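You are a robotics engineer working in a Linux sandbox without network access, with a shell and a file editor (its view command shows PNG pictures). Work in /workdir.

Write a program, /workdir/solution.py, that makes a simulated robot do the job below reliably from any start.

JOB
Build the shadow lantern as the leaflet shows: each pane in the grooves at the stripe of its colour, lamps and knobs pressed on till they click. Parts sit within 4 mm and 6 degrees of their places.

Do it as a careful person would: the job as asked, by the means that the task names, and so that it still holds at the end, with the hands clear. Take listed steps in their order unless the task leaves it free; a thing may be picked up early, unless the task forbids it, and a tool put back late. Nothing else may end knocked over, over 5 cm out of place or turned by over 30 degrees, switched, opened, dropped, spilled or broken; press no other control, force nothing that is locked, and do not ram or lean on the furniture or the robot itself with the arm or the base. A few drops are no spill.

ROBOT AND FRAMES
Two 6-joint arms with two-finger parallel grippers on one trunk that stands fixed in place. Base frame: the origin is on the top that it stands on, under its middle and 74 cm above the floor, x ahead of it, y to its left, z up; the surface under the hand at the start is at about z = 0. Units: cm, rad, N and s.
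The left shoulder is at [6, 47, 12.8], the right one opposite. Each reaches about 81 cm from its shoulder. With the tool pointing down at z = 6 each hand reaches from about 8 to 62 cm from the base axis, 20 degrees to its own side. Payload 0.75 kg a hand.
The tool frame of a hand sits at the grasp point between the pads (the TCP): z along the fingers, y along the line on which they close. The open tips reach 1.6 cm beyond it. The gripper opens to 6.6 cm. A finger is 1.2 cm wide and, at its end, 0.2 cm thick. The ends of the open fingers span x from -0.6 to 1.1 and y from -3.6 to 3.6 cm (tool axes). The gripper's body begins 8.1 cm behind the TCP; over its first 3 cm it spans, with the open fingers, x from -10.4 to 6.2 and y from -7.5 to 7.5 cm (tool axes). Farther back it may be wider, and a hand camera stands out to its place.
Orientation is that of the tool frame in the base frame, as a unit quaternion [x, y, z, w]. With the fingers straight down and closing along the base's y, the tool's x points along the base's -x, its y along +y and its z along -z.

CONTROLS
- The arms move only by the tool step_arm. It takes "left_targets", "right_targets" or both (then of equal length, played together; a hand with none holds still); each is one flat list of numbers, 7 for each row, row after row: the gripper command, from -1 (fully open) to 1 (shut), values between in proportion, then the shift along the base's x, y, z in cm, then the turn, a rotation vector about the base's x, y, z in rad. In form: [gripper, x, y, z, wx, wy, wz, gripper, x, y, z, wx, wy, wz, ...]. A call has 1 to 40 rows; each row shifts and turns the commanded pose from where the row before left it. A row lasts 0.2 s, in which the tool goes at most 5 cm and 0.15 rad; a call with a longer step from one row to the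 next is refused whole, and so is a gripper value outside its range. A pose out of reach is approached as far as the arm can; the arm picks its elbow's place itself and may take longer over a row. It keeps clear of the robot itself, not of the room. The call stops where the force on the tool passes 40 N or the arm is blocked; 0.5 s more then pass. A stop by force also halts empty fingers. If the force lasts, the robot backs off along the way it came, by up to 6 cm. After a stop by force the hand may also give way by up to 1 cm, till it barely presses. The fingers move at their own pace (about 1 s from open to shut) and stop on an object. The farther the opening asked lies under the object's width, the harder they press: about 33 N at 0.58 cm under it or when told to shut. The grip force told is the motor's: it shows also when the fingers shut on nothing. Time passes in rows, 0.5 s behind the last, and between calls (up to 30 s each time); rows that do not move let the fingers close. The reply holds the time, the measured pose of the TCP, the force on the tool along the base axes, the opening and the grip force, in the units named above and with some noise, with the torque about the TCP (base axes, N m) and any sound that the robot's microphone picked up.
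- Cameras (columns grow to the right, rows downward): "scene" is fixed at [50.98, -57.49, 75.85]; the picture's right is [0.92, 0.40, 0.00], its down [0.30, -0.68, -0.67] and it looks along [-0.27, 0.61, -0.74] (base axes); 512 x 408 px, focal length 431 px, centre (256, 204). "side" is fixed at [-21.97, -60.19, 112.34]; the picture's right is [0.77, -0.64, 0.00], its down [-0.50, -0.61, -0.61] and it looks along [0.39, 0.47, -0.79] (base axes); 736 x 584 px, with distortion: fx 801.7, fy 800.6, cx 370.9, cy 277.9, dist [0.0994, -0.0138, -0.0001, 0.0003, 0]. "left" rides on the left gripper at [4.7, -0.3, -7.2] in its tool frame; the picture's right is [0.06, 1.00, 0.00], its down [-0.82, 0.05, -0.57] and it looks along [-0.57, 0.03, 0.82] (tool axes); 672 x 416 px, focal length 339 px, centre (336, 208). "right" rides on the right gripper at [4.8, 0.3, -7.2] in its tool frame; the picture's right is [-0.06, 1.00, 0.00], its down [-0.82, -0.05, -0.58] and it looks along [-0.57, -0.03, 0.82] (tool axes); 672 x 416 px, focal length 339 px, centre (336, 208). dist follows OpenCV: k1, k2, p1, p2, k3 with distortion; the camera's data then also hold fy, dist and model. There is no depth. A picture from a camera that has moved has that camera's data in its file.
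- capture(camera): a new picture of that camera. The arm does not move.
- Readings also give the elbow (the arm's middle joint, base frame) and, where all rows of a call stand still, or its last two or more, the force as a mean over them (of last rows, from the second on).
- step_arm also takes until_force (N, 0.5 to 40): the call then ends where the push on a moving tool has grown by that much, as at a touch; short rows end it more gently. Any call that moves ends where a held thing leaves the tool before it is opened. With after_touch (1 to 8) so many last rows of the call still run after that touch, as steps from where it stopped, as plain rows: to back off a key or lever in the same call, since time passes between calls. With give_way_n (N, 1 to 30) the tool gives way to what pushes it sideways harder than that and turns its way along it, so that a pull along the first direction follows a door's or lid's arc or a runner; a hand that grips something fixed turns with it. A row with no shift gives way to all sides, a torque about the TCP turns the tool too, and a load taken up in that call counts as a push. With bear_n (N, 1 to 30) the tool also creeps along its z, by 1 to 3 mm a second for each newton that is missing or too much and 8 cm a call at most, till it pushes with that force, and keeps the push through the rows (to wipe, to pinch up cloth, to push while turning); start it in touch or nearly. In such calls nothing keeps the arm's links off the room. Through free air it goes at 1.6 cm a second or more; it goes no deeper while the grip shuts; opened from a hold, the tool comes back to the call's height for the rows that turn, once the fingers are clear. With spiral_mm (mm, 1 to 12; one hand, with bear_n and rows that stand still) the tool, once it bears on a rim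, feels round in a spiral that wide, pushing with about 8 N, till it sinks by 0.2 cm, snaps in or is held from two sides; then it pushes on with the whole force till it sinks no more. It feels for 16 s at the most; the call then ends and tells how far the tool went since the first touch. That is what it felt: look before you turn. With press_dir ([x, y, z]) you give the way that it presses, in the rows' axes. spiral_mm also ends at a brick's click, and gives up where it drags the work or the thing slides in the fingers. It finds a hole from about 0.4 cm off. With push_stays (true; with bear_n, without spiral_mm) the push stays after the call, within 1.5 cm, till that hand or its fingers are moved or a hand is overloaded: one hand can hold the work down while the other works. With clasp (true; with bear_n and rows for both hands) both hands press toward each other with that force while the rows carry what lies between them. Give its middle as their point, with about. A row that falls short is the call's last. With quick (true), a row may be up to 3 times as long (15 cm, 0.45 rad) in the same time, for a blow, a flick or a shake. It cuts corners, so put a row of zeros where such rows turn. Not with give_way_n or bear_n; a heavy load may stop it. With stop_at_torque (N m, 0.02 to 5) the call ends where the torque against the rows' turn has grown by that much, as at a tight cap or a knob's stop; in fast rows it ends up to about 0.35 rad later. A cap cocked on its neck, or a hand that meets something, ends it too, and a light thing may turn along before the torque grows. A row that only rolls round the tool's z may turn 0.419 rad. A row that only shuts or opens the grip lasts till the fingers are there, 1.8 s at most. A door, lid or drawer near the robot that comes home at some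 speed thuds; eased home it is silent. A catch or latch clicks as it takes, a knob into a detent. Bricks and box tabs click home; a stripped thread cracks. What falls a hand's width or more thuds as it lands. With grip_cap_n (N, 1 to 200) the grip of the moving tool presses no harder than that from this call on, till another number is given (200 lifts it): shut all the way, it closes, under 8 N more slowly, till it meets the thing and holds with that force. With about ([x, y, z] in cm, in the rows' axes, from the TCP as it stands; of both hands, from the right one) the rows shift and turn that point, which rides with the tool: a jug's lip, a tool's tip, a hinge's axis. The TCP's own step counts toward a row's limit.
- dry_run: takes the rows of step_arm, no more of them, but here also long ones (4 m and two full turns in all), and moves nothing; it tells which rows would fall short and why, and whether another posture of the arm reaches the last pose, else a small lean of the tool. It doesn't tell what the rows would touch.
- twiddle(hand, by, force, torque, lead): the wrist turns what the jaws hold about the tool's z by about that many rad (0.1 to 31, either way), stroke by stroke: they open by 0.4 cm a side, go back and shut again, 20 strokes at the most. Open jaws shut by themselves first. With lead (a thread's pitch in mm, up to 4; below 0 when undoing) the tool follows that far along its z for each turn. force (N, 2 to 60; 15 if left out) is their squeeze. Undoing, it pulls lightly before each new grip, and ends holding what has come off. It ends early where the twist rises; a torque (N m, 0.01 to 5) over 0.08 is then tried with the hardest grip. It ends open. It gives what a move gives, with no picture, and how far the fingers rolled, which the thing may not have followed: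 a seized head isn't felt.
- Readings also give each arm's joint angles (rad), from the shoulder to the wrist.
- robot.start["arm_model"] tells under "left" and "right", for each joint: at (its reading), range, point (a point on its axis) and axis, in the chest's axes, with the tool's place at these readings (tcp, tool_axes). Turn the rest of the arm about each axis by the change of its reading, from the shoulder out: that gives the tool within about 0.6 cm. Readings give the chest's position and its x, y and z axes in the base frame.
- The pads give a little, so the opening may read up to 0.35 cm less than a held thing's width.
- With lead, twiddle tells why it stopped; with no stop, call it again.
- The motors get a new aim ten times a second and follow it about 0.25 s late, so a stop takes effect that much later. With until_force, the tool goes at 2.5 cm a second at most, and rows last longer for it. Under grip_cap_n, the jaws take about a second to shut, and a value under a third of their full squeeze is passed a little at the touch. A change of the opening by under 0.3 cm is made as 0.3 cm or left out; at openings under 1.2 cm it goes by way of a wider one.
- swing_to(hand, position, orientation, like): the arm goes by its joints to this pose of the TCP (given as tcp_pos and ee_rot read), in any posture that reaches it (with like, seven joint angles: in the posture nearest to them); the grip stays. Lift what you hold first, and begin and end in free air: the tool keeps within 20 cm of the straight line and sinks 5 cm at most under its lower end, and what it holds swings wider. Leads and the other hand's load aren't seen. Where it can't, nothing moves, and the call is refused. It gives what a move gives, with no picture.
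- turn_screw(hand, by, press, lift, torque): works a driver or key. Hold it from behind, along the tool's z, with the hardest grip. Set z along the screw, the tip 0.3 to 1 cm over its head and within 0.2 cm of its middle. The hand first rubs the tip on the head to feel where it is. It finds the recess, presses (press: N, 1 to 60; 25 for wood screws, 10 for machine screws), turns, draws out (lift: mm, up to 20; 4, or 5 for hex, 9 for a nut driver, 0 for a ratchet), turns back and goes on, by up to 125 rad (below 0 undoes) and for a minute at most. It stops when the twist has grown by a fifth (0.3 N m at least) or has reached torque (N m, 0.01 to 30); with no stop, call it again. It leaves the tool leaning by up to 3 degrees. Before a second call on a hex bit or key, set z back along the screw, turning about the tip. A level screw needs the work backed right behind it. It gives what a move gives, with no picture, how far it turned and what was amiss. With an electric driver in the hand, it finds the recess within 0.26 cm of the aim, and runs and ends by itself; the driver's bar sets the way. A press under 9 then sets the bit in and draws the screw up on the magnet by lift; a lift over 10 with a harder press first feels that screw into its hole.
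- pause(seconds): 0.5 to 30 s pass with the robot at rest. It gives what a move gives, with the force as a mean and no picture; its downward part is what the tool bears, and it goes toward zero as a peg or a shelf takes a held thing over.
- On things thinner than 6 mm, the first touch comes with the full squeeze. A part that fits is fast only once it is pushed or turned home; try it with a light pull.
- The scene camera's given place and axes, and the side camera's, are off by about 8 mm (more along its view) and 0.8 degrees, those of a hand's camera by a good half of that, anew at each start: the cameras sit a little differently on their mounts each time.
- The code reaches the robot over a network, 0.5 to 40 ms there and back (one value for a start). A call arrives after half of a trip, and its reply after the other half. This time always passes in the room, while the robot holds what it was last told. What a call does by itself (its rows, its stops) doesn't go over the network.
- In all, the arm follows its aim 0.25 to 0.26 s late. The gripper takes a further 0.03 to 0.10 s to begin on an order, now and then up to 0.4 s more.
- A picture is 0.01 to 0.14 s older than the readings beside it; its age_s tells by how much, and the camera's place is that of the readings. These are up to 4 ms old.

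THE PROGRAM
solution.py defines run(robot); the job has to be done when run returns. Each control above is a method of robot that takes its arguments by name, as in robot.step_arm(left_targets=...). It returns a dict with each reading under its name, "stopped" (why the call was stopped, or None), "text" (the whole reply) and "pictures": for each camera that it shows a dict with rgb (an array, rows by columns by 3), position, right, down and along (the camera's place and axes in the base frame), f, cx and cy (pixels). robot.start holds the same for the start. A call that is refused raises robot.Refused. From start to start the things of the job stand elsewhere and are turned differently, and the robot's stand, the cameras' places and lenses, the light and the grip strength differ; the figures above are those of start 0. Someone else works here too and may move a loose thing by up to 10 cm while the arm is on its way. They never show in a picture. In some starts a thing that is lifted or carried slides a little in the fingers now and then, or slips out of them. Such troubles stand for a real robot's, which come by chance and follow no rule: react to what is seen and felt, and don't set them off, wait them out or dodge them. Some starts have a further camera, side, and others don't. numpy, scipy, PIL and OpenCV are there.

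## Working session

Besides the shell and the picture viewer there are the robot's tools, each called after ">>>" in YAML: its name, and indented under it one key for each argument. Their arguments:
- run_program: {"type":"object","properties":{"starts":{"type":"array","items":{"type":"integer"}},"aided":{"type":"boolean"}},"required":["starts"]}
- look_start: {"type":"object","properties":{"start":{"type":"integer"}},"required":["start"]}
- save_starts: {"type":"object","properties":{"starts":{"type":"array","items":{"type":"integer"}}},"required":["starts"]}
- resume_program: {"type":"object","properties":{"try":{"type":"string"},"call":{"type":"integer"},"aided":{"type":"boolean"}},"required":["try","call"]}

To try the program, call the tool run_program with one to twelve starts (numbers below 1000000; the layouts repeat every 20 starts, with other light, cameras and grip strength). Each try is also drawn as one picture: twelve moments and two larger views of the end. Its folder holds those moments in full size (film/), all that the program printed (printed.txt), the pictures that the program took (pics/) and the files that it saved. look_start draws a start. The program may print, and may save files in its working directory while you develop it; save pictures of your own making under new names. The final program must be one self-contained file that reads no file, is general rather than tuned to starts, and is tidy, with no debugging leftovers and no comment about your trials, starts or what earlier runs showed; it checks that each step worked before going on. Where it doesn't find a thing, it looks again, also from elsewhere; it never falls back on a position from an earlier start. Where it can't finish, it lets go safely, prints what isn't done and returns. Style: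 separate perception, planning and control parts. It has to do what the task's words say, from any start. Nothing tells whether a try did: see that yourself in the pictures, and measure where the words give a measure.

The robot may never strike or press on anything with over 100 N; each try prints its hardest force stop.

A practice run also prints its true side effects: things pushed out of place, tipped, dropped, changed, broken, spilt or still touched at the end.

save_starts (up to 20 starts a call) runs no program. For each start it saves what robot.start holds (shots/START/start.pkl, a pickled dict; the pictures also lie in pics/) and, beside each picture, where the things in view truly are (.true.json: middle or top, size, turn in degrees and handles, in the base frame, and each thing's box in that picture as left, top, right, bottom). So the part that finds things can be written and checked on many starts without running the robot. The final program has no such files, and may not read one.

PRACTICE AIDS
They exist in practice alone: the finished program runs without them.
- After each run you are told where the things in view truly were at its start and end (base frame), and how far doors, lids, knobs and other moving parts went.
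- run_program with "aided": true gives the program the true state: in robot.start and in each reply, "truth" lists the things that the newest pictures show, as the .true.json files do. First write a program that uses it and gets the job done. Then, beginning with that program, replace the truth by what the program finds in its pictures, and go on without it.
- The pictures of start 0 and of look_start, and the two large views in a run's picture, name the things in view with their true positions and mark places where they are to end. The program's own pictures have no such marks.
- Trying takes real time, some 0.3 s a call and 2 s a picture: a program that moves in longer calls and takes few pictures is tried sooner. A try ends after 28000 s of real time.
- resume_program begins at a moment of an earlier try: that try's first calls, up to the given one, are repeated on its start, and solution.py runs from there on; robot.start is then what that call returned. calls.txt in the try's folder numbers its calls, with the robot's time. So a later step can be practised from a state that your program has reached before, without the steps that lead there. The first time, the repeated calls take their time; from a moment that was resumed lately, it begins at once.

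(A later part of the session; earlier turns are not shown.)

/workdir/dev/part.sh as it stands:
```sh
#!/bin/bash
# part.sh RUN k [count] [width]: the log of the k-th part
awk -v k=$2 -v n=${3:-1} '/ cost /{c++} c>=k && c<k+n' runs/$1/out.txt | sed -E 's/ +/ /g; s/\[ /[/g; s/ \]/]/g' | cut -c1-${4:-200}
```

```bash
cd /workdir; dev/part.sh 026_start208 7 2 190
```

```text
knob left tilt 10 cost 2.1 [-4.91 -4.91 14.08]
 spot knob [[0.75, 47.0]] [22.978 26.937 1.633]
 grasp error [0.032 -0.053 0.015 0.002 0.006 0.004] gap 1.51 error [-0.021 0.001 0.003 0. 0.003 -0.004]
 look left [[0.73, 33.0], [1.0, 122.0], [0.91, 22.0]] doubt 0.061 grip [0.045 0.009 0.02 0.002 -0.006 -0.] off [0.1 -1. 4.6 -2.1 1.3 4.8]
 no way right [1.082 -0.594 2.061 -0.009 1.188 -0.127] [1.669 -0.147 1.994 -0.886 1.085 1.394]
 look right [[0.75, 18.0], [0.84, 116.0], [0.95, 128.0]] doubt 0.045 grip [0.046 0.01 0.015 0.002 -0.007 -0.] off [0.1 -1.5 5.4 -1.6 0.3 5.3]
 == over call 215 clock 522.8 true [([23.6, 31.0, 1.7], [0.4, 2.9], -90.0, 0)] mine [24.898 -3.817 17.157] base [([30.6, 0.2, 1.9], -8.0)] [30.352 0.563 -0.101] drag [3. 14. 2. 2. 1. 4.]
 peck 0 [0. 0.] hover [0. -0.4 0.1]
 sink 0.22 [-0.3 -0. -0.8 -0.4 -0.8 -1.9] F [0.2 -2. 1.1]
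 sink 0.38 [-0.4 0.2 -4.2 2. 0.3 -1.9] F [2.3 -4.9 0.5]
 sink 0.72 [-0.1 -0.1 -6.3 0.7 -1.9 -2.] F [2.4 -6.1 1.3]
 sink 1.01 [-0.2 -0.5 -8.6 -0.2 -2. -2.9] F [1.2 -7.2 2.5]
 sink 1.38 [-0.2 -0.7 -10.6 -2. -1.2 -2.6] F [2.5 -6.5 2.6]
 sink 1.65 [-0.1 -0.9 -10.7 -7.6 -3.2 -2.2] F [2. -6.5 3.6]
 push 10 [-0.7 -0.3 -10.9 -10.1 -1.8 -2.2] F [0.6 -3.3 11.7]
 push 15 [-1.1 0.9 -10.7 -4.5 0.2 -2.5] F [-1. 2.6 11.2]
 push 20 [-1.5 1.3 -10.9 -2.5 2.7 -1.8] F [-0.4 3.2 16.]
 push 25 [-1.3 0.6 -11.1 -6. 1.9 -1.8] F [0.2 0.6 22.2]
 text ['heard: snap']
 push 30 [-1.4 1.3 -12.4 -2.5 3.4 -1.5] F [0.3 -0.4 25.2]
 confirm 0.79 62 [-0.016 -0.009 0.123 -0. -0.001 0.]
 == done call 233 clock 547.8 true [([23.6, 31.0, 1.7], [0.4, 2.9], -90.0, 0)] mine [24.897 -3.731 15.34] base [([30.6, 0.2, 1.9], -8.0)] [30.375 0.502 -0.099] drag [3. 14. 2. 2. 1. 3.]
knob left tilt 0 cost 1.8 [4.91 4.91 14.08]
 spot knob [[0.82, 50.0]] [29.039 26.934 1.629]
 grasp error [-0.012 -0.01 0.034 0.003 0.003 0.003] gap 1.51 error [0.005 0.035 0.038 -0.001 0.003 0.001]
 look left [[0.74, 28.0], [1.0, 42.0], [0.0, 0.0]] doubt 0.069 grip [0.001 0.003 -0.043 -0.001 -0.011 -0.] off [-1.4 -1.5 8.8 -1.7 -7.2 0.8]
 look right [[0.39, 26.0], [0.0, 0.0], [0.93, 91.0]] doubt 0.074 grip [0.001 0.003 -0.043 -0.001 -0.011 -0.] off [-1.2 -1.7 9.5 -0.5 -6.8 -1.8]
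 look right [[0.5, 18.0], [0.0, 0.0], [0.98, 109.0]] doubt 0.071 grip [0.001 0.003 -0.043 -0.001 -0.011 -0.] off [-0.9 -1.5 10.5 -1.2 -8. -1.9]
 look right [[0.6, 15.0], [0.0, 0.0], [1.0, 64.0]] doubt 0.052 grip [0.035 -0. -0.11 -0. -0.014 -0.] off [-1.2 -1.5 11.4 -1. -11.4 -2.1]
 == over call 250 clock 586.8 true [([23.6, 31.0, 1.7], [0.4, 2.9], -90.0, 0)] mine [35.753 4.705 17.735] base [([30.6, 0.2, 1.9], -8.0)] [30.389 0.571 -0.099] drag [2. 12. 1. 1. 1. 2.]
 peck 0 [0. 0.] hover [-0.4 -0.3 -2.8] hover [0.5 -0. 1.3]
 sink 0.22 [0.2 0.3 -1.5 0.2 0.4 1.8] F [3.9 -7. 1.5]
 sink 0.45 [-0.4 -0.1 -4.5 -1.6 3.6 1.9] F [2.9 -4.5 1.6]
 sink 0.75 [-0.3 -0.3 -6.3 -1.7 3.6 2.] F [5.7 -6.4 0.8]
 sink 1.02 [-0.5 0.1 -9.3 -5.3 1. 2.6] F [4.1 -6.9 1.7]
 sink 1.49 [0.7 -0.8 -9.8 -11.6 -5.7 3.1] F [0.5 -2.6 9.1]
 sink 1.56 [0.7 -1.1 -9.8 -17.2 -9.2 2.6] F [3.5 -3.7 11.]
 peck 1 [-0. 0.] hover [-0. 0.1 3.9] hover [0.4 0.3 -1.1]
 sink 0.22 [0. 0.2 -3.4 0.3 2.8 2.1] F [3.2 -5.3 0.9]
 sink 0.64 [0.2 -0.4 -7. -0.3 2.5 2.] F [5.5 -6.6 1.1]
 sink 1.12 [0.2 0. -9.5 -3.8 -0.6 2.7] F [5.1 -5.8 4.]
 sink 1.52 [0.7 -0.3 -9.8 -10.7 -7.2 -3.8] F [2.4 -5. 8.6]
 peck 2 [0. -0.4] hover [0.2 -0.1 2.2]
 sink 0.22 [0.1 -0.2 -4.9 2.3 4.6 -0.3] F [4.3 -6.1 1.8]
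 sink 0.79 [-0.4 0.2 -9.4 0.3 3.5 0.2] F [5.3 -6.5 2.1]
 sink 1.50 [0.5 -0.8 -9.9 -13.3 -7. 0.9] F [3.7 -4.6 8.9]
 sink 1.58 [0.2 0.3 -9.8 -10.7 -7.2 1.] F [-2.4 3.4 7.]
 peck 3 [0.4 0.5] hover [-0.7 -0.2 1.]
 sink 0.22 [-0.4 0.3 -4.6 2.8 4.8 -0.4] F [4.2 -7.6 1.2]
 sink 0.76 [-0.4 0.4 -9.4 -3. -1.3 0.2] F [4.9 -6.8 3.4]
 sink 1.50 [0.7 -0.7 -9.9 -14.4 -9.8 0.9] F [2.7 -3.9 13.7]
 sink 1.59 [-0.1 0.7 -9.8 -12. -8.4 1.1] F [-1.9 3.3 7.4]
 look left [[0.78, 29.0], [1.0, 39.0], [0.0, 0.0]] doubt 0.100 grip [0.035 0.001 -0.103 -0.002 -0.016 -0.] off [-0.5 1.2 8.8 1.4 -3.4 2.]
 look right [[0.94, 16.0], [0.0, 0.0], [0.98, 62.0]] doubt 0.068 grip [0.013 0.003 -0.062 -0.001 -0.014 -0.] off [-0.4 1.1 8.4 0.7 -1.3 1.3]
 peck 4 [-0.8 -0.1] hover [1.1 0.3 -0.4] hover [-0.2 -0.5 -2.5]
 sink 0.22 [-1.2 -0.2 -3.8 -0.5 2.3 -2.6] F [4.1 -5.1 1.3]
 sink 0.68 [-1. -0.8 -7.9 -1.8 1.3 -2.5] F [4.5 -6.3 1.1]
 sink 1.27 [-0.9 -0.5 -10. -6.5 -4.1 -2.1] F [3.3 -5.6 2.1]
 sink 1.60 [0. -1.3 -10.4 -13.2 -9.1 -1.5] F [2.6 -3.7 13.5]
 sink 1.65 [-0.8 -0.2 -10.4 -11.1 -7.8 -1.6] F [-1.9 2.4 9.]
 peck 5 [0.8 -0.5] hover [-0.3 -0.8 1.1]
 sink 0.22 [-0. -0.2 -3.3 -0.3 -0. -1.2] F [4.3 -6.8 1.7]
 sink 0.63 [0.7 -0.8 -10.3 0.1 -2. -1.3] F [3.1 -4.6 9.5]
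 sink 1.64 [0.2 -0.2 -9.9 -12.5 -11.2 -0.8] F [3.5 -4.5 6.1]
 sink 1.59 [-0.3 -0.2 -10.1 -12.3 -8.7 -0.9] F [-3.7 3. 5.7]
 peck 6 [-0.3 1.] hover [-0.7 0.4 -0.4]
 sink 0.22 [-0.7 1.1 -4.6 4.8 1.2 -1.8] F [5. -6.6 1.9]
 sink 0.76 [-0.5 0.6 -9.4 4.3 1. -1.6] F [4.6 -6.6 1.1]
 sink 1.51 [-0.4 0.6 -10.2 -8.2 -8.4 -1.] F [3.7 -5.6 4.2]
 sink 1.63 [0. -0.4 -10.5 -19.7 -11.6 -0.5] F [0.5 -1.4 10.7]
 peck 7 [-0.5 -1.] hover [-0.7 -0.8 -1.3] hover [-0.1 -0.7 -1.4]
 sink 0.22 [-1. -0.9 -2.7 0.9 1. -7.2] F [5.4 -6.5 1.6]
 sink 0.57 [-1.1 -0.8 -6. 2.1 1.8 -3.3] F [4.3 -6.1 1.2]
 sink 0.95 [-1.2 -0.8 -10. 2.5 2.2 -3.1] F [4.9 -6.9 1.3]
 sink 1.59 [-0.6 -1.1 -10.2 -8.5 -3.6 -1.8] F [3.4 -7.3 4.9]
 sink 1.63 [0.1 -1.5 -10.4 -14.4 -10.1 -1.5] F [1.2 -3.4 13.]
 look left [[0.71, 28.0], [1.0, 40.0], [0.0, 0.0]] doubt 0.113 grip [0.015 0. -0.059 -0.002 -0.015 -0.] off [-0.7 0.7 10. -0.5 -3. 2.7]
 look right [[0.88, 17.0], [0.0, 0.0], [0.98, 64.0]] doubt 0.083 grip [-0.026 0.003 0.022 -0.002 -0.01 -0.] off [0. 1.1 9.2 -1.7 1.8 2.3]
 peck 8 [1.1 0.4] hover [-0. -0.4 -1.8]
 sink 0.22 [1.3 0.1 -2.8 -0.9 1.1 -4.1] F [4.8 -6.2 1.3]
 sink 0.58 [1.4 0.2 -6. -0. 0.9 -3.8] F [5. -7.5 1.1]
 sink 0.95 [1. 0.2 -9.8 0.3 1.2 -4.5] F [5.2 -6.5 1.2]
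 sink 1.57 [1.4 0.2 -11.1 -9.4 -5.7 -3.5] F [5. -6. 3.8]
 push 10 [1.4 0.4 -11.4 -13.1 -7. -2.9] F [2.7 -4.1 12.]
 push 15 [0.5 1.4 -11.1 -8.9 -4. -4.8] F [-2.4 2.9 10.7]
 push 20 [0.8 1.2 -11.3 -7.4 -3.2 -4.6] F [1.9 -1.6 19.3]
 text ['heard: snap']
 push 25 [0.2 1.1 -12.6 -9.7 -2.1 -4.7] F [-1.2 1.7 20.]
 confirm 0.73 62 [0.013 -0. 0.109 -0. 0.001 0.]
 == done call 319 clock 686.0 true [([23.6, 31.0, 1.7], [0.4, 2.9], -90.0, 0)] mine [36.003 4.787 15.302] base [([30.6, 0.2, 1.9], -8.0)] [30.46 0.543 -0.101] drag [2. 15. 6. 1. 4. 2.]
```

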